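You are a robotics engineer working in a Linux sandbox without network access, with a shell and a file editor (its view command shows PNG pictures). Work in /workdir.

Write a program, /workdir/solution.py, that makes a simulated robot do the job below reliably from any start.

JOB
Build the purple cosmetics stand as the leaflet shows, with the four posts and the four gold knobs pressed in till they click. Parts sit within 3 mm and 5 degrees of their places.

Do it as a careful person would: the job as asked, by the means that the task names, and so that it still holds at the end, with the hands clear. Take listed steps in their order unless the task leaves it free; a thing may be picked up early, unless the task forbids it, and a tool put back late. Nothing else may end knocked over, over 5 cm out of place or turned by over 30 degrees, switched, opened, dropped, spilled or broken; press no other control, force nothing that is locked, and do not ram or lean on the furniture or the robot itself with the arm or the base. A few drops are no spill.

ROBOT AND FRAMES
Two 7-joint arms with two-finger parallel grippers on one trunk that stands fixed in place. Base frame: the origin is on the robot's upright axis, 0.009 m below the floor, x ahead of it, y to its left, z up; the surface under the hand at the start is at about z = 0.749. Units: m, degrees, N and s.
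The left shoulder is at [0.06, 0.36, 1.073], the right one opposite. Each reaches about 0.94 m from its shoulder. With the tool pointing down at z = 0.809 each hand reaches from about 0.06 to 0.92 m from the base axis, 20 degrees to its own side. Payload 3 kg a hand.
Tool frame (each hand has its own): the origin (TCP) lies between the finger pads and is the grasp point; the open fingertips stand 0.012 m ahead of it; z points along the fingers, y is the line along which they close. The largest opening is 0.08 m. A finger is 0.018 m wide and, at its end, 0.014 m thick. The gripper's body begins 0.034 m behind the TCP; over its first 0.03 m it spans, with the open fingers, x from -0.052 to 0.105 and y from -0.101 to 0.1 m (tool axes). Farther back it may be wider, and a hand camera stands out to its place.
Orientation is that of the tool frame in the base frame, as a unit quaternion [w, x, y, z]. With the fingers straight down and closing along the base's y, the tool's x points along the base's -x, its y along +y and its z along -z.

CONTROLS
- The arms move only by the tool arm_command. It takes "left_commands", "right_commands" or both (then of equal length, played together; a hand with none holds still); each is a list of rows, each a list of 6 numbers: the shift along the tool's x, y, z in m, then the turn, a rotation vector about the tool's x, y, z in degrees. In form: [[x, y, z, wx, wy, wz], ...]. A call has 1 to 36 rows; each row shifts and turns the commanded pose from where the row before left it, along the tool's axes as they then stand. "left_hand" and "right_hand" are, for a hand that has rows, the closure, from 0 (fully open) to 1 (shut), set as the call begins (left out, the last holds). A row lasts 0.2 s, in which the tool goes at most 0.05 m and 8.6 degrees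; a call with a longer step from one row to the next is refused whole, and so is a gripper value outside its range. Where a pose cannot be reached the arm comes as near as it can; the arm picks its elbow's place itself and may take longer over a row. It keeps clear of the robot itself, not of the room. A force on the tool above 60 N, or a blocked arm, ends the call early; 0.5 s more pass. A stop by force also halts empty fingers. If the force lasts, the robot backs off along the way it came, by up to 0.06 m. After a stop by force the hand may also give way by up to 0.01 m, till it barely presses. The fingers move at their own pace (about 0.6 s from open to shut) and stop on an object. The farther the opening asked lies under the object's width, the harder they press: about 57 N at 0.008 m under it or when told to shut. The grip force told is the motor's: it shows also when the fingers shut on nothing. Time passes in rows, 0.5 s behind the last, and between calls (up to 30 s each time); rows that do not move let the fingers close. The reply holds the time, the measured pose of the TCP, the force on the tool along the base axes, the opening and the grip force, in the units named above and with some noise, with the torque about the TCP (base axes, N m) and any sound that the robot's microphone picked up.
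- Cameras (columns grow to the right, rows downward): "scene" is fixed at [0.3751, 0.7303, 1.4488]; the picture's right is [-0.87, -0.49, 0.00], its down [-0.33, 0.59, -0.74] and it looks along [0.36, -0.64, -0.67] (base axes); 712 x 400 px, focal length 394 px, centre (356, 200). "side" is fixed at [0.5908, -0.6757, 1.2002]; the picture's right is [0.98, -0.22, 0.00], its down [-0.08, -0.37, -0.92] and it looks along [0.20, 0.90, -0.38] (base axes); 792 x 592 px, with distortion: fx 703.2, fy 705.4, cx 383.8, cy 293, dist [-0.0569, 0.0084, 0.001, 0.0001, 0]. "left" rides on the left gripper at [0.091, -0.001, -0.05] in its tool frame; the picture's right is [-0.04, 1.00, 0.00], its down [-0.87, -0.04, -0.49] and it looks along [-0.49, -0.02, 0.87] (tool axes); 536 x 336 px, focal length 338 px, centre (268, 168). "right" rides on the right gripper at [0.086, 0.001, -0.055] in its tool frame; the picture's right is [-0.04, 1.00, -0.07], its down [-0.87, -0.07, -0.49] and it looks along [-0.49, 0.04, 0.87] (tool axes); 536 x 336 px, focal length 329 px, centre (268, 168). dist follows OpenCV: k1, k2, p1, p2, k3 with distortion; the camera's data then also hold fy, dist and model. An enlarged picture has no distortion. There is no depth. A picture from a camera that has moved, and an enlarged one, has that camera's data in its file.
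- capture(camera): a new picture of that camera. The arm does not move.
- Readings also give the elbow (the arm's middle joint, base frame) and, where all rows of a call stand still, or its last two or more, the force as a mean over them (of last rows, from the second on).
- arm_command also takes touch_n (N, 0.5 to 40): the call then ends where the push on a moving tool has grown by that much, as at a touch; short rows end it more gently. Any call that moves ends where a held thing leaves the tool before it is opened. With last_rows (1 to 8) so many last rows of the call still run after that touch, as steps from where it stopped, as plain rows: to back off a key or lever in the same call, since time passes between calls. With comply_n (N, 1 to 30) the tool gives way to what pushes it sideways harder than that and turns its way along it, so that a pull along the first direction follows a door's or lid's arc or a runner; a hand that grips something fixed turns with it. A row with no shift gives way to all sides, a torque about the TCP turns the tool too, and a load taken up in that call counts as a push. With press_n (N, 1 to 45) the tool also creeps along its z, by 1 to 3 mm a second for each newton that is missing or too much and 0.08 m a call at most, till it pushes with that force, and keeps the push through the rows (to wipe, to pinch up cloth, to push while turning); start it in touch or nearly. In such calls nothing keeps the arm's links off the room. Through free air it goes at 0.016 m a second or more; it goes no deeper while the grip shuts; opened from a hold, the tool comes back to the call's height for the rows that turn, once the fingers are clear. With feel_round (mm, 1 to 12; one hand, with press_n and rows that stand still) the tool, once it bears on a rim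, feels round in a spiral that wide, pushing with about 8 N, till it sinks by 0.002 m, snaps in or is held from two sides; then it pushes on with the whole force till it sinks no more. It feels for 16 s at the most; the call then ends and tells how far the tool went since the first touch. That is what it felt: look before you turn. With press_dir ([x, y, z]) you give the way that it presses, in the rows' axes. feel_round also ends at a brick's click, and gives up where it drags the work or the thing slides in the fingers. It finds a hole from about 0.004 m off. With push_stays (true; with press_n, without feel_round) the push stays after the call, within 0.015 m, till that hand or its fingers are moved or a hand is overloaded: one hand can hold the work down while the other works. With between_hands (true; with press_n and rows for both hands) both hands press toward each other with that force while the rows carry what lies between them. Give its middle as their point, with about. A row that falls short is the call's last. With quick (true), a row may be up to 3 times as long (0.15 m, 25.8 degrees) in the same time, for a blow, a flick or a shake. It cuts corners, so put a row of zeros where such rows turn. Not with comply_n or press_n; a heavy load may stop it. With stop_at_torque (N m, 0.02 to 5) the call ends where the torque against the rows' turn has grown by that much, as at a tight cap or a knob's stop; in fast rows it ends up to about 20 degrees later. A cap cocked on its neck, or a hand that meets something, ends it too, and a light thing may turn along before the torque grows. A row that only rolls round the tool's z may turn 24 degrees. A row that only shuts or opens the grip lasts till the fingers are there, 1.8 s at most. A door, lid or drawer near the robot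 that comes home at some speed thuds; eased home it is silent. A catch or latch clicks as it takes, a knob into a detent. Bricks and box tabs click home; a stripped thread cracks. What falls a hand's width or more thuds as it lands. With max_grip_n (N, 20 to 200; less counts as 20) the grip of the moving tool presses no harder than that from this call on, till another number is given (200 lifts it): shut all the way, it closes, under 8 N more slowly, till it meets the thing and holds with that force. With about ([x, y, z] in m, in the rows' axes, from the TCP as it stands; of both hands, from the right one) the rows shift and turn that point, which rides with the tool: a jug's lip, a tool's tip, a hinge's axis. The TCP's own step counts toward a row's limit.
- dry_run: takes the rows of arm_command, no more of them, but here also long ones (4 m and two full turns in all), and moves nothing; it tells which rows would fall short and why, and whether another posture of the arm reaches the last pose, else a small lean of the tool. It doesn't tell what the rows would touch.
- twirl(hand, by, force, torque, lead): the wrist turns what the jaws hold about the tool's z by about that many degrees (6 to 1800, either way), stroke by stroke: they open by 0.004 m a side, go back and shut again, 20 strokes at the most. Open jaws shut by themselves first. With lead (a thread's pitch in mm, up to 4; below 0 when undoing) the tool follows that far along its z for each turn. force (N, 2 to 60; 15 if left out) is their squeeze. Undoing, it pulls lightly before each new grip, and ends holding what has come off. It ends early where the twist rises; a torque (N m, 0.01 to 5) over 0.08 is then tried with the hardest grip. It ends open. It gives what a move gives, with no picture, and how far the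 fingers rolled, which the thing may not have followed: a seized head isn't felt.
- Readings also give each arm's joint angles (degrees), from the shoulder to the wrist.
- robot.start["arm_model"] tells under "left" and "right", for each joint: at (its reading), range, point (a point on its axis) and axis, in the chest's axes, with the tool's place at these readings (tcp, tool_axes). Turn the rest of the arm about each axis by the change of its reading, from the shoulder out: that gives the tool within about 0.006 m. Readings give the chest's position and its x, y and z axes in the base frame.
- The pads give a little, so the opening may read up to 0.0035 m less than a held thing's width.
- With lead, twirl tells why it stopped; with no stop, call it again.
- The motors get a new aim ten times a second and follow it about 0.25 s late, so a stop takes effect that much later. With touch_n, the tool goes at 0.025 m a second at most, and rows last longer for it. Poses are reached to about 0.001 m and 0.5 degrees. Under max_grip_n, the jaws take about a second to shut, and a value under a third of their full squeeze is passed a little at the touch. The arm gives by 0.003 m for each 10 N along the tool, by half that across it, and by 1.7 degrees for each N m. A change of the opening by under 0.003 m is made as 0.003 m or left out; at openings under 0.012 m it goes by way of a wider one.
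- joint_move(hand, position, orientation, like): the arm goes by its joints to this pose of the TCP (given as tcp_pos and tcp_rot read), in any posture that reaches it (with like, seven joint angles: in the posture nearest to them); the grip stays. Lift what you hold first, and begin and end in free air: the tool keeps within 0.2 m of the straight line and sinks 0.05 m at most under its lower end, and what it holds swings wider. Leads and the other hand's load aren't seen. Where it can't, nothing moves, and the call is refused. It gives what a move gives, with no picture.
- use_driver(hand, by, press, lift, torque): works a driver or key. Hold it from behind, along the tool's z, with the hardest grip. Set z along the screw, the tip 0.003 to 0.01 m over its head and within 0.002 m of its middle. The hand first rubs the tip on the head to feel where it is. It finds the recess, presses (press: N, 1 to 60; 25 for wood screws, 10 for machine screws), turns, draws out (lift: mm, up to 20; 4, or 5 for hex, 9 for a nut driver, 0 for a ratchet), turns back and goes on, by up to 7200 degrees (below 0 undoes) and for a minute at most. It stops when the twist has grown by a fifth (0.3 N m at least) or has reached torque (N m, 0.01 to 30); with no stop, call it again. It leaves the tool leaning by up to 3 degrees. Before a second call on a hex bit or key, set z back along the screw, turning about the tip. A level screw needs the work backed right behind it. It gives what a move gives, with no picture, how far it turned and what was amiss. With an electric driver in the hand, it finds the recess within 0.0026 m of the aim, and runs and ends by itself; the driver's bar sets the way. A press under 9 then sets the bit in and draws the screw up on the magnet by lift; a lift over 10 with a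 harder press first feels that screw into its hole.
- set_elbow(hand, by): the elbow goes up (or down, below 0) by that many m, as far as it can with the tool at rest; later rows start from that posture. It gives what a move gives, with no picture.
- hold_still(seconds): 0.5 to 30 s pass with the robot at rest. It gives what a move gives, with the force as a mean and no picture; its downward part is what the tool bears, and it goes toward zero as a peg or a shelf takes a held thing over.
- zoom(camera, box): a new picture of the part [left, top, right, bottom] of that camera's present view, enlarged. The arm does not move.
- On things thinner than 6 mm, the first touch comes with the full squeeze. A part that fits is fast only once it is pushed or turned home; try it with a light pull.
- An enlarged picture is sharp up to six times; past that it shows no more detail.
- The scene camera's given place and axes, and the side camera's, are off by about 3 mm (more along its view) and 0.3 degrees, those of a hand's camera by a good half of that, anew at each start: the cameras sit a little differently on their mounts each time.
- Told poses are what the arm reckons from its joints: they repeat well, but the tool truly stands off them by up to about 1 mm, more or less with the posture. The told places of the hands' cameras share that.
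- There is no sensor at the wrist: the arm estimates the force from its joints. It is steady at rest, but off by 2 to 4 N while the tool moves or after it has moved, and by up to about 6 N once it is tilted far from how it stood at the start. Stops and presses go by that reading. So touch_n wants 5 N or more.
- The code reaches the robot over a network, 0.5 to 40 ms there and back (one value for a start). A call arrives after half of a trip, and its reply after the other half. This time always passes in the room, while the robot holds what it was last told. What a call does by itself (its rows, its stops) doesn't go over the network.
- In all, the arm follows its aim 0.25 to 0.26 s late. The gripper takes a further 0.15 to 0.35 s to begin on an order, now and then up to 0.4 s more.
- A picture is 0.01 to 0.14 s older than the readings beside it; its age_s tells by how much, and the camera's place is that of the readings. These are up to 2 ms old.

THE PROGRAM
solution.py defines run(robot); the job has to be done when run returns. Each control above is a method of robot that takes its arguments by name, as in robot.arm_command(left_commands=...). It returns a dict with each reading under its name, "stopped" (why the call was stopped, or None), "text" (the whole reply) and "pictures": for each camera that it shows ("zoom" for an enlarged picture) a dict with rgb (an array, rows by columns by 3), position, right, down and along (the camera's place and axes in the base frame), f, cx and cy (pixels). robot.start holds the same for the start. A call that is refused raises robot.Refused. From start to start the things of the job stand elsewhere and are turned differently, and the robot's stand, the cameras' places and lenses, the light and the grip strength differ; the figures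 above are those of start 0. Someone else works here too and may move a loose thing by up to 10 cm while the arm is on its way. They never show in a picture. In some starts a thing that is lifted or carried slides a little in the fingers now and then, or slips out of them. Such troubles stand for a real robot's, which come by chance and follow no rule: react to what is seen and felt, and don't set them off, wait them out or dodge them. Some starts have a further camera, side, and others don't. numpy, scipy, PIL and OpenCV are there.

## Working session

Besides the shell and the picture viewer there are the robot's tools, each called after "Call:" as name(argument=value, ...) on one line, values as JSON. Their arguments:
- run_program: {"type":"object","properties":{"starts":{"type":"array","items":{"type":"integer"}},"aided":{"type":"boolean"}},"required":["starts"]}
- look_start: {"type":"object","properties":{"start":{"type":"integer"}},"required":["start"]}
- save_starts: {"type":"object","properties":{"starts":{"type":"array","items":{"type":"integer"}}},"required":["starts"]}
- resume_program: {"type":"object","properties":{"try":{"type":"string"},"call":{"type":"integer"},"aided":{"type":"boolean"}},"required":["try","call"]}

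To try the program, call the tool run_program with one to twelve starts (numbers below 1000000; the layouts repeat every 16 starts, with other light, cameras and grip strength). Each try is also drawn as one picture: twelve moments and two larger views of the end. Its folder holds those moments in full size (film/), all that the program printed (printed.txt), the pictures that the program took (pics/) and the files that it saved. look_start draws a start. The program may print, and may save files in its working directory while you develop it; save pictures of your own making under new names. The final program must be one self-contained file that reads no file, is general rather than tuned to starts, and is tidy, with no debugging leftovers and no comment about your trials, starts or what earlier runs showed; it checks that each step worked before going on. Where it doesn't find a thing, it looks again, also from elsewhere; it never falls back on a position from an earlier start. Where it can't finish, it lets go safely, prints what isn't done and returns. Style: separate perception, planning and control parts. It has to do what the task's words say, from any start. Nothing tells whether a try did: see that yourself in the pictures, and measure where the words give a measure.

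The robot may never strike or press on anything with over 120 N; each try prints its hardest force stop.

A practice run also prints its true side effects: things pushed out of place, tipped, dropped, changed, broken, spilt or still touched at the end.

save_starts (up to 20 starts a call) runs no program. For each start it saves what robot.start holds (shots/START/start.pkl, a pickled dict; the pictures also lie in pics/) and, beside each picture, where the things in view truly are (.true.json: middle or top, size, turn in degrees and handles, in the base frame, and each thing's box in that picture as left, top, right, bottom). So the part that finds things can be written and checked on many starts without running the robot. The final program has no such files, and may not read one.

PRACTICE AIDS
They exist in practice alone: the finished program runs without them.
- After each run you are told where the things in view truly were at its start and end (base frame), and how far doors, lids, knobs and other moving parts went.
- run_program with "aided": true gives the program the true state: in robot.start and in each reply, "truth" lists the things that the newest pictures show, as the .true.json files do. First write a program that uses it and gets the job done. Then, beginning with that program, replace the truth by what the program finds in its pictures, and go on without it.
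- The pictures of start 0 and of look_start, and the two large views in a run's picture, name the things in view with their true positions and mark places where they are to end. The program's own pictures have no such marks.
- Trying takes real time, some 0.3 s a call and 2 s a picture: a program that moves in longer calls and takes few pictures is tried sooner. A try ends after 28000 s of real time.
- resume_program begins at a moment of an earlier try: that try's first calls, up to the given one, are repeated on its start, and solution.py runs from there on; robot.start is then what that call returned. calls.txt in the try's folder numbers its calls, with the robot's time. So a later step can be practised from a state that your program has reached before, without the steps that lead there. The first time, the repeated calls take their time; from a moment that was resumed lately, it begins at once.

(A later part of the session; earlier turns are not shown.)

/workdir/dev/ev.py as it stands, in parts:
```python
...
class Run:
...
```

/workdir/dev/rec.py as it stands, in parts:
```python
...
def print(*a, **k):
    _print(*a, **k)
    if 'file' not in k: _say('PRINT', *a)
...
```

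```bash
cd /workdir; cat src/f_control.py; cat dev/dropsim.py; cat /tmp/t5.py; cp -r src bak/src_ctx7
```

```text
# ======================================================================================================
# Control
# ======================================================================================================

FULL_OPENING = 0.08
STILL = [0.0] * 6
TOUCH_N = 9


class Setback(Exception):
    """A step did not go as planned."""


class Link:
    """Calls the robot, keeps its newest readings and counts the clicks heard; a pop is a click undone."""

    def __init__(self, robot):
        self.robot, self.readings, self.clicks = robot, dict(robot.start), 0

    def call(self, name, **arguments):
        try:
            reply = getattr(self.robot, name)(**arguments)
        except self.robot.Refused as refusal:
            raise Setback(f"{name} was refused: {refusal}") from None
        self.readings.update(reply)
        heard = str(reply.get("heard"))
        self.clicks += heard.count("snap") + heard.count("click") - heard.count("pop")
        return reply


def camera_pose(picture):
    pose = shift(picture["position"])
    pose[:3, :3] = Rotation.from_matrix(np.transpose([picture[k] for k in ("right", "down", "along")])).as_matrix()
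    return pose


class Arm:
    """One arm with its gripper and its camera."""

    def __init__(self, link, side):
        self.link, self.side = link, side
        chest = shift(link.readings["chest position"])
        chest[:3, :3] = np.transpose(link.readings["chest axes"])
        self.kinematics = Kinematics(link.readings["arm_model"][side], chest, self.pose)
        self.mount_error, self.cast = np.eye(4), View.cast
        self.lens = self.view_from(link.call("capture", camera=side)["pictures"][side])
        self.told_mount = inverse(self.pose) @ self.lens.pose
        self.load = None        # the body held, in the tool frame

    def reading(self, name):
        return np.array(self.link.readings[f"{self.side}_{name}"])

    @property
    def pose(self):
        pose = shift(self.reading("tcp_pos"))
        pose[:3, :3] = Rotation.from_quat(np.roll(self.reading("tcp_rot"), -1)).as_matrix()
        return pose

    @property
    def opening(self):
        return float(self.reading("gripper_width"))

    @property
    def mount(self):
        return self.told_mount @ self.mount_error

    @property
    def envelope(self):
        return self.kinematics.envelope(self.pose[None])[0]

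    # -- pictures

    def view_from(self, picture):
        return View(self.side, picture["rgb"], camera_pose(picture) @ self.mount_error, picture["f"],
                    np.array([picture["cx"], picture["cy"]]) - 0.5, cast=self.cast)

    def sight(self, pose):
        """What the camera would cover with the tool at this pose."""
        return replace(self.lens, pose=pose @ self.mount, screens=[fingers(pose, self.opening)])

    def picture(self, focus=None):
        """A new view: all that the camera covers, or enlarged to the focus points."""
        sight = self.sight(self.pose)
        if focus is None:
            picture = self.link.call("capture", camera=self.side)["pictures"][self.side]
        else:
            size = np.array(sight.rgb.shape[1::-1])
            pixels = np.clip(sight.project(focus), 0, size)
            half = size / 2 * np.clip(np.max(np.ptp(pixels, axis=0) / size), 1 / 6, 1)
            middle = np.clip((pixels.min(0) + pixels.max(0)) / 2, half, size - half)
            box = np.rint([middle - half, middle + half]).astype(int).ravel().tolist()
            picture = self.link.call("zoom", camera=self.side, box=box)["pictures"]["zoom"]
        return replace(self.view_from(picture), screens=sight.screens)

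    # -- moves

    def command(self, rows, **options):
        """Plays rows. Returns why they were stopped, or None."""
        rows = np.asarray(rows, float).tolist()
        stopped = self.link.call("arm_command", **{f"{self.side}_commands": rows}, **options)["stopped"]
        self.check_load(stopped)
        return stopped

    def check_load(self, stopped):
        if self.load and (f"({self.side} hand): the held thing left" in str(stopped) or self.opening < 1.5 * MM):
            name, self.load = self.load.shape.name, None
            raise Setback(f"the {name} slipped out of the {self.side} hand")

    def play(self, poses, still=0, **options):
        """Goes through the poses, one to a row. Returns why it stopped short, or None."""
        steps = inverse(np.concatenate([[self.pose], poses[:-1]])) @ poses
        rows = np.hstack([origin(steps), np.degrees(rotvec(steps))]).tolist() + [STILL] * still
        for first in range(0, len(rows), 36):
            stopped = self.command(rows[first:first + 36], **options)
            if stopped:
                return stopped
        return None

    def follow(self, *legs, pace=0.03, **options):
        """Goes along legs of ways (see tool_pose), easing into and out of each. pace: metres to a row."""
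        ways = []
        for leg in map(np.array, legs):
            steps = np.diff(leg, axis=0)
            rows = np.cumsum([0, *np.maximum(norm(steps[:, :3]) / pace,
                                             (norm(steps[:, 3:6]) + np.abs(steps[:, 6])) / (5.5 * DEG))])
            share = np.linspace(0, 1, int(rows[-1]) + 3)[1:]
            done = rows[-1] * share ** 2 * (3 - 2 * share)
            ways.append(np.column_stack([np.interp(done, rows, column) for column in leg.T]))
        return self.play(tool_pose(np.concatenate(ways)), **options)

    def glide(self, goal, **options):
        return self.follow(self.kinematics.way(np.array([self.pose, goal])), **options)

    def off(self, goal):
        return pose_gap(self.pose, goal)

    def settle(self, goal, within=0.7 * MM):
        for _ in range(3):
            if within < self.off(goal) < 0.012:
                self.play(goal[None], still=1)
        if self.off(goal) > max(4 * MM, within):
            raise Setback(f"the {self.side} hand did not get where it was sent")

    def take_posture(self, joints):
        self.link.call("joint_move", hand=self.side, position=self.reading("tcp_pos").tolist(),
                       orientation=self.reading("tcp_rot").tolist(), like=np.degrees(joints).tolist())

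    def open_to(self, opening):
        self.load = None
        for _ in range(3):
            self.command([STILL], **{f"{self.side}_hand": float(np.clip(1 - opening / FULL_OPENING, 0, 1))})
            if abs(self.opening - opening) < 0.0035:
                return
        raise Setback(f"the {self.side} hand's fingers do not go where they are sent")

    def grip(self):
        """Shuts gently, then firmly."""
        for force, rows in ((20, 1), (200, 3)):
            self.command([STILL] * rows, max_grip_n=force, **{f"{self.side}_hand": 1.0})

    def force(self):
        """The mean force on the tool at rest."""
        self.command([STILL] * 2)
        return self.reading("mean force")

    # -- moves into touch

    def height_over(self, pose):
        return origin(self.pose)[2] - origin(pose)[2]

    def lower(self, goal):
        """Goes straight down to the goal, or till something is touched. Returns the height that is left."""
        self.settle(shift(self.height_over(goal) * Z) @ goal)
        if self.height_over(goal) > 0.07 and not self.glide(shift(0.045 * Z) @ goal, pace=0.01, touch_n=TOUCH_N):
            self.settle(shift(0.045 * Z) @ goal)
        self.glide(goal, pace=0.003, touch_n=TOUCH_N)
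        return self.height_over(goal)

    def feel_for_hole(self):
        down = (self.pose[:3, :3].T @ -Z).tolist()
        self.command([STILL] * 3, press_n=10, press_dir=down, feel_round=5)

    def press(self, unloaded, limit, floor):
        """Pushes straight down, ever harder, till a click, the force limit or the floor height; then lets up.

        The arm gives under the load, so each step also takes back how far the tool has strayed.
        """
        start, clicks = self.pose, self.link.clicks
        commanded, push = start, 0
        for _ in range(30):
            if self.link.clicks > clicks or push > limit or origin(self.pose)[2] < floor:
                break
            aim = shift((self.height_over(start) - (0.003 if push < limit - 8 else 0.002)) * Z) @ start
            commanded = commanded @ inverse(self.pose) @ aim
            if self.play(aim[None], still=2):
                commanded = self.pose
                break
            push = (self.reading("mean force") - unloaded)[2]
        self.glide(self.pose @ inverse(commanded) @ self.pose, pace=0.01)
# planning-only simulation of dropped parts: dropsim.py from to [kinds]
from plansim import *
def dropped(seed,kind):
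    g=np.random.default_rng(seed+1000); u=g.uniform; sc=layout(seed); b=Sim(sc); b.site_ready=True
    sites=building_sites(b.arms,sc); sc.bottom=replace(sc.bottom,pose=sites[0].pose)
    sc.loose=[p for p in sc.loose if p.shape is not KNOB or sc.bottom.distance(p.centre)>.04]
    if kind=='p':
        k=g.integers(0,4); sc.seated=set(g.permutation(4)[:k].tolist()); posts=[p for p in sc.loose if p.shape is POST]
        for p in posts: sc.loose.remove(p)
        sc.seated=set(g.permutation(4)[:3].tolist()); shape=POST; tilt=90
    else:
        sc.seated=set(range(5))|set((5+g.permutation(4)[:3]).tolist()); sc.loose=[]; shape=KNOB; tilt=g.choice([0,90,90,90,90,150.5,180])
    sc.home=set(sc.seated); b.clicked=set(sc.seated); s=sc.board.scale
    while True:
        body=Body(shape,turn(Z,u(0,7))@turn(Y,tilt*DEG),s); body=body.moved(shift(-body.centre*(1,1,0)-Z*body.at(shape.surface(1.3*MM))[:,2].min()))
        if kind=='t': p=sc.seat(4).at(np.array([u(-80,80),u(-45,45),4.3])*MM)
        else:
            p=sc.bottom.centre+heading(u(0,7))*u(.08,.2) if u()<.6 else sc.board.at(np.array([u(0,380),u(-230,170),0])*MM)
            p[2]=ground(sc.board,p)
        body=body.moved(shift(p)); obs=sc.bodies()+[sc.board]; pts=lambda b:b.at(shape.surface(2.5*MM))+.0004*Z
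        free=lambda b:all(o.distance(pts(b)).min()>0 for o in obs) and sc.board.local(pts(b))[:,1].max()<.165 and (kind=='t' or ground(sc.board,b.centre)==p[2])
        if not free(body) or (kind!='t' and np.all(np.abs(sc.bottom.local(body.centre)[:2])<(.096,.058))): continue
        w=heading(bearing(body.axis)+np.pi/2 if tilt==90 else u(0,7))
        if w@(sc.bottom.centre-body.centre)<0 and kind!='t' and u()<.7: w=-w
        for _ in range(int(u(0,120))):
            if not free(body.moved(shift(w*MM))): break
            body=body.moved(shift(w*MM))
        sc.loose.append(squared(body,sc.board)); return b,sc.loose[-1]
if __name__=='__main__':
  for seed in range(int(sys.argv[1]),int(sys.argv[2])):
    for kind in sys.argv[3]:
        b,p=dropped(seed,kind); sc=b.scene; t=time.time(); n=len(b.undone())
        info='t%d gap%.0f board%s r%.2f'%(p.tilt/DEG+.5,1000*sc.bottom.distance(p.skin).min(),(sc.board.local(p.centre)[:2]*1000).round().astype(int).tolist(),norm((p.centre-b.nearest(p).kinematics.shoulder)[:2]))+(' in%s'%(sc.bottom.local(p.centre)[:2]*1000).round() if kind=='t' else '')
        try:
            for _ in range(16):
                if len(b.undone())==n: b.attempt(b.step)
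        except KeyboardInterrupt: pass
        print(seed,kind,'FAIL' if len(b.undone())==n else 'ok','%ds'%(time.time()-t),info,' '.join(b.log),flush=True)
import sys,time,re; sys.path.insert(0,'/workdir/dev')
from plansim import *
for run,n in (('030_start113',99),('030_start128',131),('030_start128',139)):
    r=Run(run); arms,sc,part=r[n]; b=Sim(sc); b.site_ready=True; b.clicked=set(sc.seated); t=time.time()
    try: b.build()
    except KeyboardInterrupt: pass
    print(b.log,b.undone(),time.time()-t)
```

```bash
cd /workdir; cat dev/plansim.py; cat dev/lg.sh; W=220 dev/lg.sh 037_start3209 295 460 'plan_|Setback|drag' | head -50; W=220 dev/lg.sh 037_start3210 330 470 'plan_|Setback|drag' | head -40
```

```text
# planning-only simulation on random layouts: plansim.py seed_from seed_to [-v]
import sys,time,types; sys.path.insert(0,'/workdir/dev')
from ev import *
R=Run('026_start7'); V='-v' in sys.argv
def layout(seed):
    g=np.random.default_rng(seed); u=g.uniform; sc=u(.94,1.04); y=u(-.23,.12)
    board=Body(BOARD,shift([u(.70,.78),y,u(.732,.75)])@turn(Z,(-90+55*y+u(-4,4))*DEG),sc)
    def put(shape,x,y,yaw=0):
        p=apply(board.pose,np.array([x,y,0])*MM); p[2]=ground(board,p) if shape.round else top_of(board); return Body(shape,shift(p)@turn(Z,yaw),sc)
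    rings=replace(board,shape=RINGS); B=[]
    def add(f,gap):
        for _ in range(999):
            b=f(); flat=b.skin*(1,1,0)+(top_of(board)+.003)*Z
            if all(o.distance(flat).min()>gap for o in B) and rings.distance(flat).min()>0.001 and (not b.shape.round or abs(inset(board,b.centre)+.004)>.009): B.append(b); return
    add(lambda:put(BOTTOM,u(-35,35),u(-110,20),u(0,7)),0); add(lambda:put(TOP,u(-290,-190),u(-60,30),u(0,7)),.004)
    for x,y in product((160,230),(0,80)): add(lambda:put(POST,x*sc+u(-33,33),y*sc+u(-33,33)),.004)
    for _ in range(4): add(lambda:put(KNOB,*([u(-120,250),u(-180,-80)] if u()<.4 else [u(200,375),u(-170,170)])),.004)
    return Scene(board,B[0],B[1:])
def pushed(part,d):
    if part.shape is KNOB: return part.moved(shift(d.move))
    sg=np.sign((origin(d.start)-part.centre)@part.axis); a=part.axis*sg; end=part.centre+.06*a+.8*d.move; a2=unit(end-(part.centre-.03*a))
    return part.moved(shift(end-.06*a2-part.centre)@about(part.centre,turn(swing(a,a2))))
class Sim(Builder):
    def __init__(s,scene):
        s.link=types.SimpleNamespace(clicks=8); s.arms=R[44][0]; s.scene=scene; s.in_doubt=False; s.confirmed=[]; s.log=[]
        s.transfer=s.site=s.aim=None; s.site_ready=False; s.clicked=set(); s.silent_presses=Counter()
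        for a in s.arms:
            def setpose(p,a=a): a.link.readings[a.side+'_tcp_pos']=origin(p); a.link.readings[a.side+'_tcp_rot']=np.roll(Rotation.from_matrix(p[:3,:3]).as_quat(),1)
            def width(w,a=a): a.link.readings[a.side+'_gripper_width']=w
            def open_to(w,a=a,width=width): a.load=None; width(w)
            def press(*x): s.link.clicks+=1
            a.play=lambda poses,setpose=setpose,**k:setpose(poses[-1]); setpose(a.kinematics.parking); a.open_to=open_to; a.press=press; a.force=lambda:np.zeros(3)
            a.grip=lambda width=width:width(s.next.hold.width)
    def unwind(s,arm): pass
    def survey(s): s.in_doubt=False
    def picture(s,arm,focus=None):
        o=s.other(arm); v=arm.sight(arm.pose); return replace(v,screens=v.screens+[hand(o.pose,o.opening)])
    def fetch(s,t):
        s.next=t; s.log.append('%s%s%s:%.1f/l%d'%(t.arm.side[0].upper(),t.part.shape.name[0],'' if t.goal.seat is not None else '*',t.cost,lean_of(t.grasp)/DEG+.5)+('w' if not t.part.shape.round and norm(origin(t.hold.pose)[:2])>0 else '')); super().fetch(t)
    def sight_load(s,arm,goal): return motion_between(arm.load.moved(arm.pose),goal.pose)@arm.pose
    def check_seat(s,arm,seat): pass
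    def drag(s,d):
        s.next=types.SimpleNamespace(hold=types.SimpleNamespace(width=d.opening)); super().drag(d); sc=s.scene; s.log.append('nudge%s/l%d/%dmm'%('K' if d.opening>.03 else 'S' if d.opening>FORK else 'P',lean_of(d.start)/DEG+.5,norm(d.move)*1000+.5))
        if not FORK<d.opening<.03: part=min(sc.loose,key=lambda b:b.distance(origin(d.start))+(not b.shape.round)); sc.loose.remove(part); sc.loose.append(pushed(part,d))
        else: sc.bottom=sc.bottom.moved(shift(d.move))
    def attempt(s,action,*a):
        s.aim=None
        try: action(*a); return True
        except Setback as e:
            s.log.append('<%s>'%e); s.in_doubt=True; s.shun_aim()
            if sum(l[0]=='<' for l in s.log)>=3 or 'no hand' in str(e): raise KeyboardInterrupt
    def stand_clear(s): pass
S.track=lambda body,*a,**k:types.SimpleNamespace(quality=1,body=body); S.print=lambda *a:None
if __name__=='__main__':
  for seed in range(int(sys.argv[1]),int(sys.argv[2])):
    sc=layout(seed); b=Sim(sc); t=time.time()
    try: b.build()
    except KeyboardInterrupt: pass
    odd=[l for l in b.log if V or l[0] in '<n' or '*' in l or 'w' in l or float(l.split(':')[1].split('/')[0])>2.5]
    print(seed,'FAIL' if b.undone() else 'ok','%ds'%(time.time()-t),' '.join(odd),[(p.shape.name[0],(sc.board.local(p.centre)[:2]*sc.board.scale*1000).round().astype(int).tolist(),round(norm((p.centre-b.nearest(p).kinematics.shoulder)[:2]),3)) for p in [sc.bottom]+sc.loose if p and p.shape.name in ('bottom shelf',b.undone()[0])] if b.undone() else '',flush=True)
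#!/bin/bash
# lg.sh run from to [grep-pattern]
d=$(ls -d /workdir/runs/* | grep -E "(/$1|start$1)$" | tail -1)
awk -v a=${2:-0} -v b=${3:-9999} '{ if ($1 ~ /^[0-9]+$/) n=$1; if (n>=a && n<=b) print }' $d/log.txt | grep -E "${4:-.}" | sed -E 's/ \([0-9.]+s\)//; s/ -> True//; s/, /,/g; s/  +/ /g; s/\.0\b//g; s/ t0 a0//g; s/right/R/g; s/left/L/g; s/\{.[RL] hand out of reach[^}]*\}/OOR/' | cut -c1-${W:-200}
 300 602.1 PRINT Setback: the knob slipped out of the R hand.
 315 642.2 #73 plan_transfer knob@[632.4,-342.7,771.6] -> Transfer(c0.34 R knob@[632.4,-342.7,771.6] hold[0,0,16] pitch15 op39 grasp P[632.4,-342.7,775.1] l15 y120 goal [584,-17,919] seat 8)
 350 702.3 #81 plan_transfer knob@[753.8,-52.8,902.7] t0 a158.8 -> None
 350 702.3 #82 plan_transfer knob@[825.5,-325.9,771.6] -> Transfer(c0.46 R knob@[825.5,-325.9,771.6] hold[0,0,16] pitch0 op39 grasp P[825.5,-325.9,775.1] l0 y-22.5 goal [575,-132,919] seat 5)
 389 770.3 #90 plan_transfer knob@[753.8,-52.8,902.7] t0 a158.8 -> None
 389 770.3 #92 plan_transfer knob@[753.8,-52.8,902.7] t0 a158.8 -> None
 389 770.3 #91 plan_relay knob@[753.8,-52.8,902.7] t0 a158.8 -> None
 389 770.3 #93 plan_drag knob@[753.8,-52.8,902.7] t0 a158.8 -> None
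 389 770.3 PRINT Setback: no hand can take a knob as it lies.
 400 801.5 #97 plan_transfer knob@[753.8,-52.8,902.7] t0 a158.8 -> None
 400 801.5 #99 plan_transfer knob@[753.8,-52.8,902.7] t0 a158.8 -> None
 400 801.5 #98 plan_relay knob@[753.8,-52.8,902.7] t0 a158.8 -> None
 400 801.5 #100 plan_drag knob@[753.8,-52.8,902.7] t0 a158.8 -> None
 400 801.5 PRINT Setback: no hand can take a knob as it lies.
 407 845.3 #104 plan_transfer knob@[753.8,-52.8,902.7] t0 a158.8 -> None
 407 845.3 #106 plan_transfer knob@[753.8,-52.8,902.7] t0 a158.8 -> None
 407 845.3 #105 plan_relay knob@[753.8,-52.8,902.7] t0 a158.8 -> None
 407 845.3 #107 plan_drag knob@[753.8,-52.8,902.7] t0 a158.8 -> None
 407 845.3 PRINT Setback: no hand can take a knob as it lies.
 414 866.4 #111 plan_transfer knob@[753.8,-52.8,902.7] t0 a158.8 -> None
 414 866.4 #113 plan_transfer knob@[753.8,-52.8,902.7] t0 a158.8 -> None
 414 866.4 #112 plan_relay knob@[753.8,-52.8,902.7] t0 a158.8 -> None
 414 866.4 #114 plan_drag knob@[753.8,-52.8,902.7] t0 a158.8 -> None
 414 866.4 PRINT Setback: no hand can take a knob as it lies.
 421 888.5 #118 plan_transfer knob@[753.8,-52.8,902.7] t0 a158.8 -> None
 421 888.5 #120 plan_transfer knob@[753.8,-52.8,902.7] t0 a158.8 -> None
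 421 888.5 #119 plan_relay knob@[753.8,-52.8,902.7] t0 a158.8 -> None
 421 888.5 #121 plan_drag knob@[753.8,-52.8,902.7] t0 a158.8 -> None
 421 888.5 PRINT Setback: no hand can take a knob as it lies.
 428 933 #125 plan_transfer knob@[753.8,-52.8,902.7] t0 a158.8 -> None
 428 933 #127 plan_transfer knob@[753.8,-52.8,902.7] t0 a158.8 -> None
 428 933 #126 plan_relay knob@[753.8,-52.8,902.7] t0 a158.8 -> None
 428 933 #128 plan_drag knob@[753.8,-52.8,902.7] t0 a158.8 -> None
 428 933 PRINT Setback: no hand can take a knob as it lies.
 434 971.7 #132 plan_transfer knob@[753.8,-52.8,902.7] t0 a158.8 -> None
 434 971.7 #134 plan_transfer knob@[753.8,-52.8,902.7] t0 a158.8 -> None
 434 971.7 #133 plan_relay knob@[753.8,-52.8,902.7] t0 a158.8 -> None
 434 971.7 #135 plan_drag knob@[753.8,-52.8,902.7] t0 a158.8 -> None
 434 971.7 PRINT Setback: no hand can take a knob as it lies.
 440 989.3 #139 plan_transfer knob@[753.8,-52.8,902.7] t0 a158.8 -> None
 440 989.3 #141 plan_transfer knob@[753.8,-52.8,902.7] t0 a158.8 -> None
 440 989.3 #140 plan_relay knob@[753.8,-52.8,902.7] t0 a158.8 -> None
 440 989.3 #142 plan_drag knob@[753.8,-52.8,902.7] t0 a158.8 -> None
 440 989.3 PRINT Setback: no hand can take a knob as it lies.
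 447 1010.9 #146 plan_transfer knob@[753.8,-52.8,902.7] t0 a158.8 -> None
 447 1010.9 #148 plan_transfer knob@[753.8,-52.8,902.7] t0 a158.8 -> None
 447 1010.9 #147 plan_relay knob@[753.8,-52.8,902.7] t0 a158.8 -> None
 447 1010.9 #149 plan_drag knob@[753.8,-52.8,902.7] t0 a158.8 -> None
 447 1010.9 PRINT Setback: no hand can take a knob as it lies.
 454 1053.6 #153 plan_transfer knob@[753.8,-52.8,902.7] t0 a158.8 -> None
 336 653.5 #73 plan_transfer knob@[691,-240.7,760.4] -> Transfer(c0.30 R knob@[691,-240.7,760.4] hold[0,0,16] pitch0 op37 grasp P[691,-240.7,764.9] l0 y52.5 goal [568,-53,897] seat 5)
 373 711.2 #81 plan_transfer knob@[907.2,-262.3,746.9] -> Transfer(c5.38 R knob@[907.2,-262.3,746.9] hold[6,0,18] pitch45 op37 grasp P[904.2,-267.5,753.4] l45 y-120 goal [768,9,897] seat 7)
 387 748.3 PRINT Setback: the knob slipped out of the R hand.
 417 833.7 #90 plan_transfer knob@[889.6,-63,746.4] t89.8 a-96.6 -> None
 417 833.7 #92 plan_transfer knob@[889.6,-63,746.4] t89.8 a-96.6 -> None
 417 833.7 #91 plan_relay knob@[889.6,-63,746.4] t89.8 a-96.6 -> None
 417 833.7 #93 plan_drag knob@[889.6,-63,746.4] t89.8 a-96.6 -> None
 417 833.7 PRINT Setback: no hand can take a knob as it lies.
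 425 863.6 #97 plan_transfer knob@[889.6,-63,746.4] t89.8 a-96.6 -> None
 425 863.6 #99 plan_transfer knob@[889.6,-63,746.4] t89.8 a-96.6 -> None
 425 863.6 #98 plan_relay knob@[889.6,-63,746.4] t89.8 a-96.6 -> None
 425 863.6 #100 plan_drag knob@[889.6,-63,746.4] t89.8 a-96.6 -> None
 425 863.6 PRINT Setback: no hand can take a knob as it lies.
 433 889.3 #104 plan_transfer knob@[889.6,-63,746.4] t89.8 a-96.6 -> None
 433 889.3 #106 plan_transfer knob@[889.6,-63,746.4] t89.8 a-96.6 -> None
 433 889.3 #105 plan_relay knob@[889.6,-63,746.4] t89.8 a-96.6 -> None
 433 889.3 #107 plan_drag knob@[889.6,-63,746.4] t89.8 a-96.6 -> None
 433 889.3 PRINT Setback: no hand can take a knob as it lies.
 440 914.6 #111 plan_transfer knob@[889.6,-63,746.4] t89.8 a-96.6 -> None
 440 914.6 #113 plan_transfer knob@[889.6,-63,746.4] t89.8 a-96.6 -> None
 440 914.6 #112 plan_relay knob@[889.6,-63,746.4] t89.8 a-96.6 -> None
 440 914.6 #114 plan_drag knob@[889.6,-63,746.4] t89.8 a-96.6 -> None
 440 914.6 PRINT Setback: no hand can take a knob as it lies.
 447 935.9 #118 plan_transfer knob@[889.6,-63,746.4] t89.8 a-96.6 -> None
 447 935.9 #120 plan_transfer knob@[889.6,-63,746.4] t89.8 a-96.6 -> None
 447 935.9 #119 plan_relay knob@[889.6,-63,746.4] t89.8 a-96.6 -> None
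 447 935.9 #121 plan_drag knob@[889.6,-63,746.4] t89.8 a-96.6 -> None
 447 935.9 PRINT Setback: no hand can take a knob as it lies.
 454 957.6 #125 plan_transfer knob@[889.6,-63,746.4] t89.8 a-96.6 -> None
 454 957.6 #127 plan_transfer knob@[889.6,-63,746.4] t89.8 a-96.6 -> None
 454 957.6 #126 plan_relay knob@[889.6,-63,746.4] t89.8 a-96.6 -> None
 454 957.6 #128 plan_drag knob@[889.6,-63,746.4] t89.8 a-96.6 -> None
 454 957.6 PRINT Setback: no hand can take a knob as it lies.
 461 979.3 #132 plan_transfer knob@[889.6,-63,746.4] t89.8 a-96.6 -> None
 461 979.3 #134 plan_transfer knob@[889.6,-63,746.4] t89.8 a-96.6 -> None
 461 979.3 #133 plan_relay knob@[889.6,-63,746.4] t89.8 a-96.6 -> None
 461 979.3 #135 plan_drag knob@[889.6,-63,746.4] t89.8 a-96.6 -> None
 461 979.3 PRINT Setback: no hand can take a knob as it lies.
 468 1000.7 #139 plan_transfer knob@[889.6,-63,746.4] t89.8 a-96.6 -> None
 468 1000.7 #141 plan_transfer knob@[889.6,-63,746.4] t89.8 a-96.6 -> None
```

```bash
cd /workdir; W=230 dev/lg.sh 037_start3209 280 315 '.' | tail -40; cat dev/sf.py; ls runs/037_start3209 | head -30; ls runs/037_start3209/pics | wc -l
```

```text
 280 561.5 check_seat R 6
 282 564.5 travel L P[718.7,84.7,1139.2] l30.2 y-77.7
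 283 564.5 #65 track top shelf@[676.5,-81.2,902.4] t0 a175.5 -> Fit(q0.88 n[104,77] top shelf@[676.2,-80.9,902.5] t0 a175.7)
 283 564.5 #66 refine Fit(q0.72 n[169,160] knob@[768.6,-145.5,931.6] t0.1 a48.4) off [-0.3 0.4 0.1] scale 1.0383
 283 564.5 #67 plan_transfer knob@[586.8,-249.5,771.6] -> Transfer(c0.37 R knob@[586.8,-249.5,771.6] hold[0,0,16] pitch15 op39 grasp P[586.8,-249.5,775.1] l15 y142.5 goal [778,-30,919] seat 7)
 283 564.5 fetch Transfer(c0.37 R knob@[586.8,-249.5,771.6] hold[0,0,16] pitch15 op39 grasp P[586.8,-249.5,775.1] l15 y142.5 goal [778,-30,919] seat 7)
 285 572 travel R P[599.2,-259,833.1] l15 y142.5
 286 572 #68 track knob@[586.8,-249.5,771.6] -> Fit(q0.74 n[209] knob@[586.9,-249.4,771.6] t0 a124.1)
 287 573.9 travel R P[586.9,-249.4,775.1] l15 y142.5
 295 587.1 lower R P[586.9,-249.4,775.1] l15 y142.5 -> 0.0001
 296 588.9 . arm_command R [0.5872,-0.2494,0.7752] F [1.24,-0.02,-0.18] w 0.0223 18.5 
 297 590 . arm_command R [0.5872,-0.2494,0.7752] F [1.18,0.13,-0.11] w 0.0219 50.1 
 298 591.4 deliver R
 299 597.2 travel L P[480,560,1122.8] l0 y-0
 300 602.1 . arm_command R [0.7635,-0.0458,0.9765] F [0.9,-1.5,-0.2] w 0 16.8 {'stopped': 'stopped in row 21 (R hand): the held thing L the tool; the comm'}
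 300 602.1 PRINT Setback: the knob slipped out of the R hand.
 300 602.1 survey 
 302 609.2 travel R P[422.6,-70.5,1184.4] l14.2 y0.3
 305 615.2 travel L P[616.2,366.1,1098] l16.6 y-57.9
 307 618.8 travel L P[576.6,174.4,1248.5] l5.5 y-38
 310 628.7 . joint_move R [0.5227,-0.6486,1.0993] F [1.8,0,-0.6] w 0.0798 0.1 [-31.3,1.3,-9.5,114.1,29.1,72.8,-112.4] 
 310 628.7 travel R P[521.6,-649.1,1099] l28.2 y60.4
 311 628.7 #70 track board@[724.3,-65.3,751.8] t0 a-92.4 -> Fit(q0.82 n[287,297,298,233] board@[724.7,-66,751.8] t0 a-92.3)
 311 628.7 #69 find_stand -> Scene(bottom shelf@[676.4,-82.3,775.7] t0 a175.7 seated[0,1,2,3,4,6] home[0,1,2,3,4,6]
 )
 311 628.7 #71 likely_knobs board@[724.7,-66,751.8] t0 a-92.3 -> [754,-54,902] [633,-344,772] [825,-327,772] [837,-167,758] [959,454,757] [1062,449,761] [1095,-351,761]
 311 628.7 inspect knob@[754.1,-54.1,902.4] t0 a-128.8
 312 637.1 travel R P[685.8,-182.8,1069] l28.2 y60.4
 314 642.2 travel R P[608.6,-59.3,1069] l28.2 y0.4
 315 642.2 #72 fit_closely knob@[754.1,-54.1,902.4] t0 a-128.8 board@[724.7,-66,751.8] t0 a-92.3 -> Fit(q0.83 n[215,234] knob@[753.8,-52.8,902.7] t0 a158.8)
 315 642.2 -> knob@[753.8,-52.8,902.7] t0 a158.8
 315 642.2 #73 plan_transfer knob@[632.4,-342.7,771.6] -> Transfer(c0.34 R knob@[632.4,-342.7,771.6] hold[0,0,16] pitch15 op39 grasp P[632.4,-342.7,775.1] l15 y120 goal [584,-17,919] seat 8)
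 315 642.2 fetch Transfer(c0.34 R knob@[632.4,-342.7,771.6] hold[0,0,16] pitch15 op39 grasp P[632.4,-342.7,775.1] l15 y120 goal [584,-17,919] seat 8)
# show the fit of events: sf.py run n [n...]
from ev import *
r=Run(sys.argv[1]); ims=[]
for n in map(int,sys.argv[2:]):
    f=r.call(n); print(n,r.events[n][0],'q%.2f'%f.quality,f.body.centre,f.body.tilt/DEG,f.camera_errors[:,:3].ravel()*1000); ims+=showfit(f,2)
mont(ims,2 if len(ims)<=4 else 3,640 if len(ims)<=4 else 480)
calls.txt
events.pkl
film
film.png
log.txt
pics
printed.txt
solution.py
v000.png
v001.png
v002.png
v003.png
v004.png
v005.png
v006.png
v007.png
v008.png
v009.png
v010.png
v011.png
v012.png
v013.png
v014.png
v015.png
v016.png
v017.png
v018.png
v019.png
v020.png
v021.png
296
```

```bash
cd /workdir/dev; python sf.py 037_start3209 72
```

```text
72 fit_closely q0.83 [ 0.7538 -0.0528  0.9027] 0.038638267306316976 [-0.0216 -0.0459 -0.037   0.0564  0.026  -0.0023]
```

View /tmp/m.png

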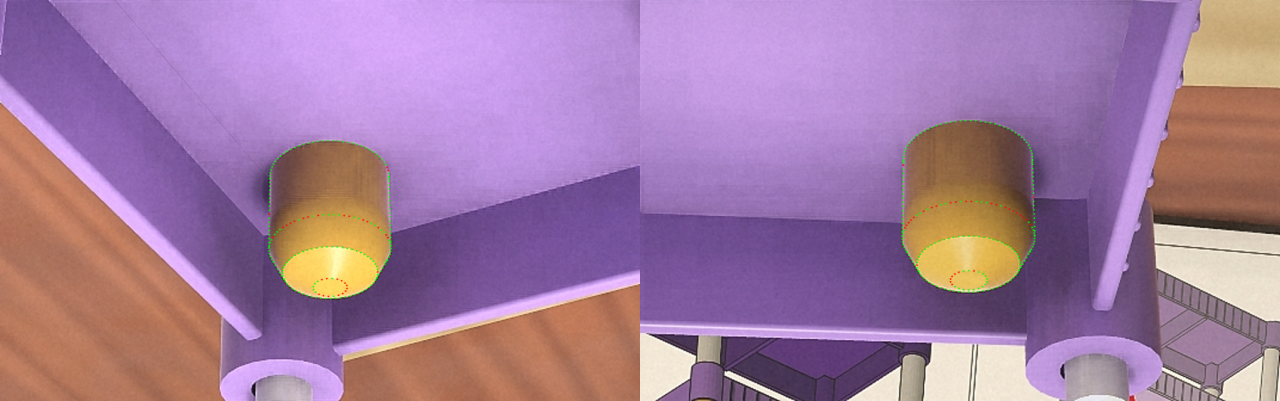

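```bash
cd /workdir; ls shots | head -30; python - <<'E'
import json,glob,numpy as np
for s in sorted(glob.glob('shots/*'),key=lambda x:int(x.split('/')[1])):
    T={}
    for f in glob.glob(s+'/pics/*.true.json'):
        d=json.load(open(f))
        for t in (d if isinstance(d,list) else d.get('things',d)):
            T[t['name']]=t
    if s.endswith('/0'): print([ (k,v) for k,v in T.items() if 'leaf' in k or 'board' in k or 'mat' in k], list(T))
E
```

```text
0
1
10
11
12
13
14
145
15
16
161
17
177
18
19
193
2
20
209
21
22
225
23
24
241
25
257
26
27
273
[('stand board', {'name': 'stand board', 'centre': [0.748, 0.092, 0.761], 'size': [0.527, 0.316, 0.025], 'yaw': -83.0, 'tilt': 0, 'foot_top_z': [0.749, 0.774], 'box': [0, 101, 382, 325]})] ['bottom shelf', 'top shelf', 'stand post', 'post knob', 'stand board']
```

```bash
cd /workdir/dev; W=230 ./lg.sh 037_start3210 385 417 '.' | tail -32; ls ../runs/037_start3210/film
```

```text
 390 756.5 travel R P[515.1,15.9,1247.7] l7.5 y1.1
 393 761.8 travel L P[582.3,335.7,1134.5] l6.7 y-41.3
 396 768.9 . joint_move L [0.316,0.0137,1.0994] F [-0.4,0.9,1] w 0.0801 0.1 [60.7,-30.8,0,151.5,-39.7,45.2,83.4] 
 396 768.9 travel L P[316.3,13.2,1097.1] l33.8 y-1.6
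 399 777 . joint_move R [0.6194,-0.4163,1.1052] F [-1.2,-0.3,-2.6] w 0.0798 0 [-5.3,-4.4,-4.4,122.2,20.5,52.5,-81.3] 
 399 777 travel R P[619.8,-416.3,1097.5] l20.3 y61.2
 400 777 #84 track board@[706.8,18.8,742.1] t0 a-84.5 -> Fit(q0.77 n[302,286,259,286] board@[706.8,18.7,742.1] t0 a-84.6)
 400 777 #83 find_stand -> Scene(bottom shelf@[667.1,-20.3,764.2] t0 a167.5 seated[0,1,2,3,4,5,6,8] home[0,1,2,3,4,5,6,8]
 )
 400 777 #85 likely_knobs board@[706.8,18.7,742.1] t0 a-84.6 -> [764,-41,883] [887,-61,747]
 400 777 inspect knob@[763.8,-40.6,883.3] t0 a6.2
 401 784.5 travel R P[748.6,-143.9,1091.7] l20.3 y81.2
 403 790.8 travel R P[715,-26,1110.7] l7.5 y-18.9
 404 790.8 #86 fit_closely knob@[763.8,-40.6,883.3] t0 a6.2 board@[706.8,18.7,742.1] t0 a-84.6 -> Fit(q0.55 n[39,67] knob@[745.8,-60.8,868.2] t114.2 a167.8)
 406 804 . joint_move L [0.7155,0.199,1.2489] F [0.4,0.2,0.6] w 0.0801 0 [7.6,22.3,0.5,64.2,19.1,90.7,-73] 
 406 804 travel L P[716.1,197.4,1249.9] l20 y-81.4
 408 811.7 travel R P[793,-189.4,1060.3] l34 y101.3
 409 811.7 #87 fit_closely knob@[763.8,-40.6,883.3] t0 a6.2 board@[706.8,18.7,742.1] t0 a-84.6 -> Fit(q0.29 n[50,192,126,98] knob@[743.8,-66.9,875] t152.7 a173.7)
 409 811.7 inspect knob@[886.8,-61.3,746.9]
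 410 820.1 travel R P[803.7,-211.1,1029.6] l20.3 y61.2
 412 823.8 travel R P[726.9,-122.7,1029.6] l20.3 y21.2
 413 823.8 #88 fit_closely knob@[886.8,-61.3,746.9] board@[706.8,18.7,742.1] t0 a-84.6 -> Fit(q0.50 n[260,270] knob@[889.9,-57.8,746.7] t112.1 a75.3)
 414 829.1 travel L P[760.6,146.1,1113.5] l20 y-61.4
 416 833.7 travel R P[860,-230.5,1029.6] l20.3 y81.2
 417 833.7 #89 fit_closely knob@[886.8,-61.3,746.9] board@[706.8,18.7,742.1] t0 a-84.6 -> Fit(q0.77 n[216,213,186,235] knob@[889.6,-63,746.4] t89.8 a-96.6)
 417 833.7 -> knob@[889.6,-63,746.4] t89.8 a-96.6
 417 833.7 #90 plan_transfer knob@[889.6,-63,746.4] t89.8 a-96.6 -> None
 417 833.7 #92 plan_transfer knob@[889.6,-63,746.4] t89.8 a-96.6 -> None
 417 833.7 #91 plan_relay knob@[889.6,-63,746.4] t89.8 a-96.6 -> None
 417 833.7 #93 plan_drag knob@[889.6,-63,746.4] t89.8 a-96.6 -> None
 417 833.7 PRINT Setback: no hand can take a knob as it lies.
 417 833.7 survey 
00_0s.png
01_35s.png
02_82s.png
03_116s.png
04_183s.png
05_230s.png
06_321s.png
07_399s.png
08_592s.png
09_736s.png
10_964s.png
11_1047s.png
```

```bash
cd /workdir/dev; python - <<'E'
from ev import *
r=Run('037_start3210')
views=r[83][0]
ims=[]
for v in views:
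    im=cv2.resize(np.ascontiguousarray(v.rgb),None,fx=1.3,fy=1.3,interpolation=cv2.INTER_CUBIC); ims.append(im[::-1,::-1])
m=np.vstack([np.hstack(ims[:2]),np.hstack(ims[2:4])]); cv2.imwrite('/tmp/m.png',m[...,::-1])
E
grep -h -i leaflet ../runs/*/printed.txt | head -3; cat ev.py | head -60
```

```text
# unpack recorded events
from lib import *
import lib
class FakeLink:
    def __init__(s,start): s.readings=dict(start)
class Run:
    def __init__(s,run):
        c=[d for d in sorted(glob.glob('/workdir/runs/*')) if os.path.basename(d)==run or os.path.basename(d).endswith('start'+run)]
        s.dir=c[-1]; d=pickle.load(open(s.dir+'/events.pkl','rb')); s.events=d['events']; s.start=d['start']; s.pics={}; s.maps={}
    def un(s,x,memo):
        if isinstance(x,tuple) and x and isinstance(x[0],str):
            k=x[0]
            if k=='View':
                if x[2] not in s.pics: s.pics[x[2]]=np.ascontiguousarray(cv2.imread(s.dir+'/v%03d.png'%x[2])[...,::-1])
                v=View(x[1],s.pics[x[2]],x[3],x[4],x[5],s.un(x[6],{}),x[7]); v.no=x[2]; return v
            if k=='Shape':
                if x[1] in('hand','fingers'): return hand_shape(x[2],x[1]=='hand')
                return next(v for v in S.__dict__.values() if isinstance(v,Shape) and v.name==x[1])
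            if k=='Body':
                key=(x[1][1],x[2].tobytes())
                if key not in memo: memo[key]=Body(s.un(x[1],memo),x[2],x[3])
                return memo[key]
            if k=='Scene': return Scene(*[s.un(y,memo) for y in x[1:]])
            if k=='Goal': return Goal(*x[1:])
            if k=='Arm':
                a=Arm.__new__(Arm); a.side=x[1]; a.link=FakeLink(s.start)
                chest=shift(s.start['chest position']); chest[:3,:3]=np.transpose(s.start['chest axes'])
                a.kinematics=Kinematics(s.start['arm_model'][a.side],chest,a.pose)
                R=a.link.readings; R[a.side+'_tcp_pos']=origin(x[2]); R[a.side+'_tcp_rot']=np.roll(Rotation.from_matrix(x[2][:3,:3]).as_quat(),1); R[a.side+'_gripper_width']=x[3]
                a.load=s.un(x[4],memo); a.told_mount=x[5]; a.mount_error=np.eye(4); a.cast=View.cast
                a.lens=View(a.side,np.zeros((336,536,3),np.uint8),np.eye(4),335.,np.array([267.5,167.5])); return a
        if isinstance(x,list): return [s.un(y,memo) for y in x]
        return x
    def __getitem__(s,n):
        name,a,k=s.events[n]; memo={}
        return s.un(a,memo)
    def kw(s,n): return {a:s.un(b,{}) for a,b in s.events[n][2].items()}
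    def call(s,n): return getattr(S,s.events[n][0])(*s[n],**s.kw(n))
```

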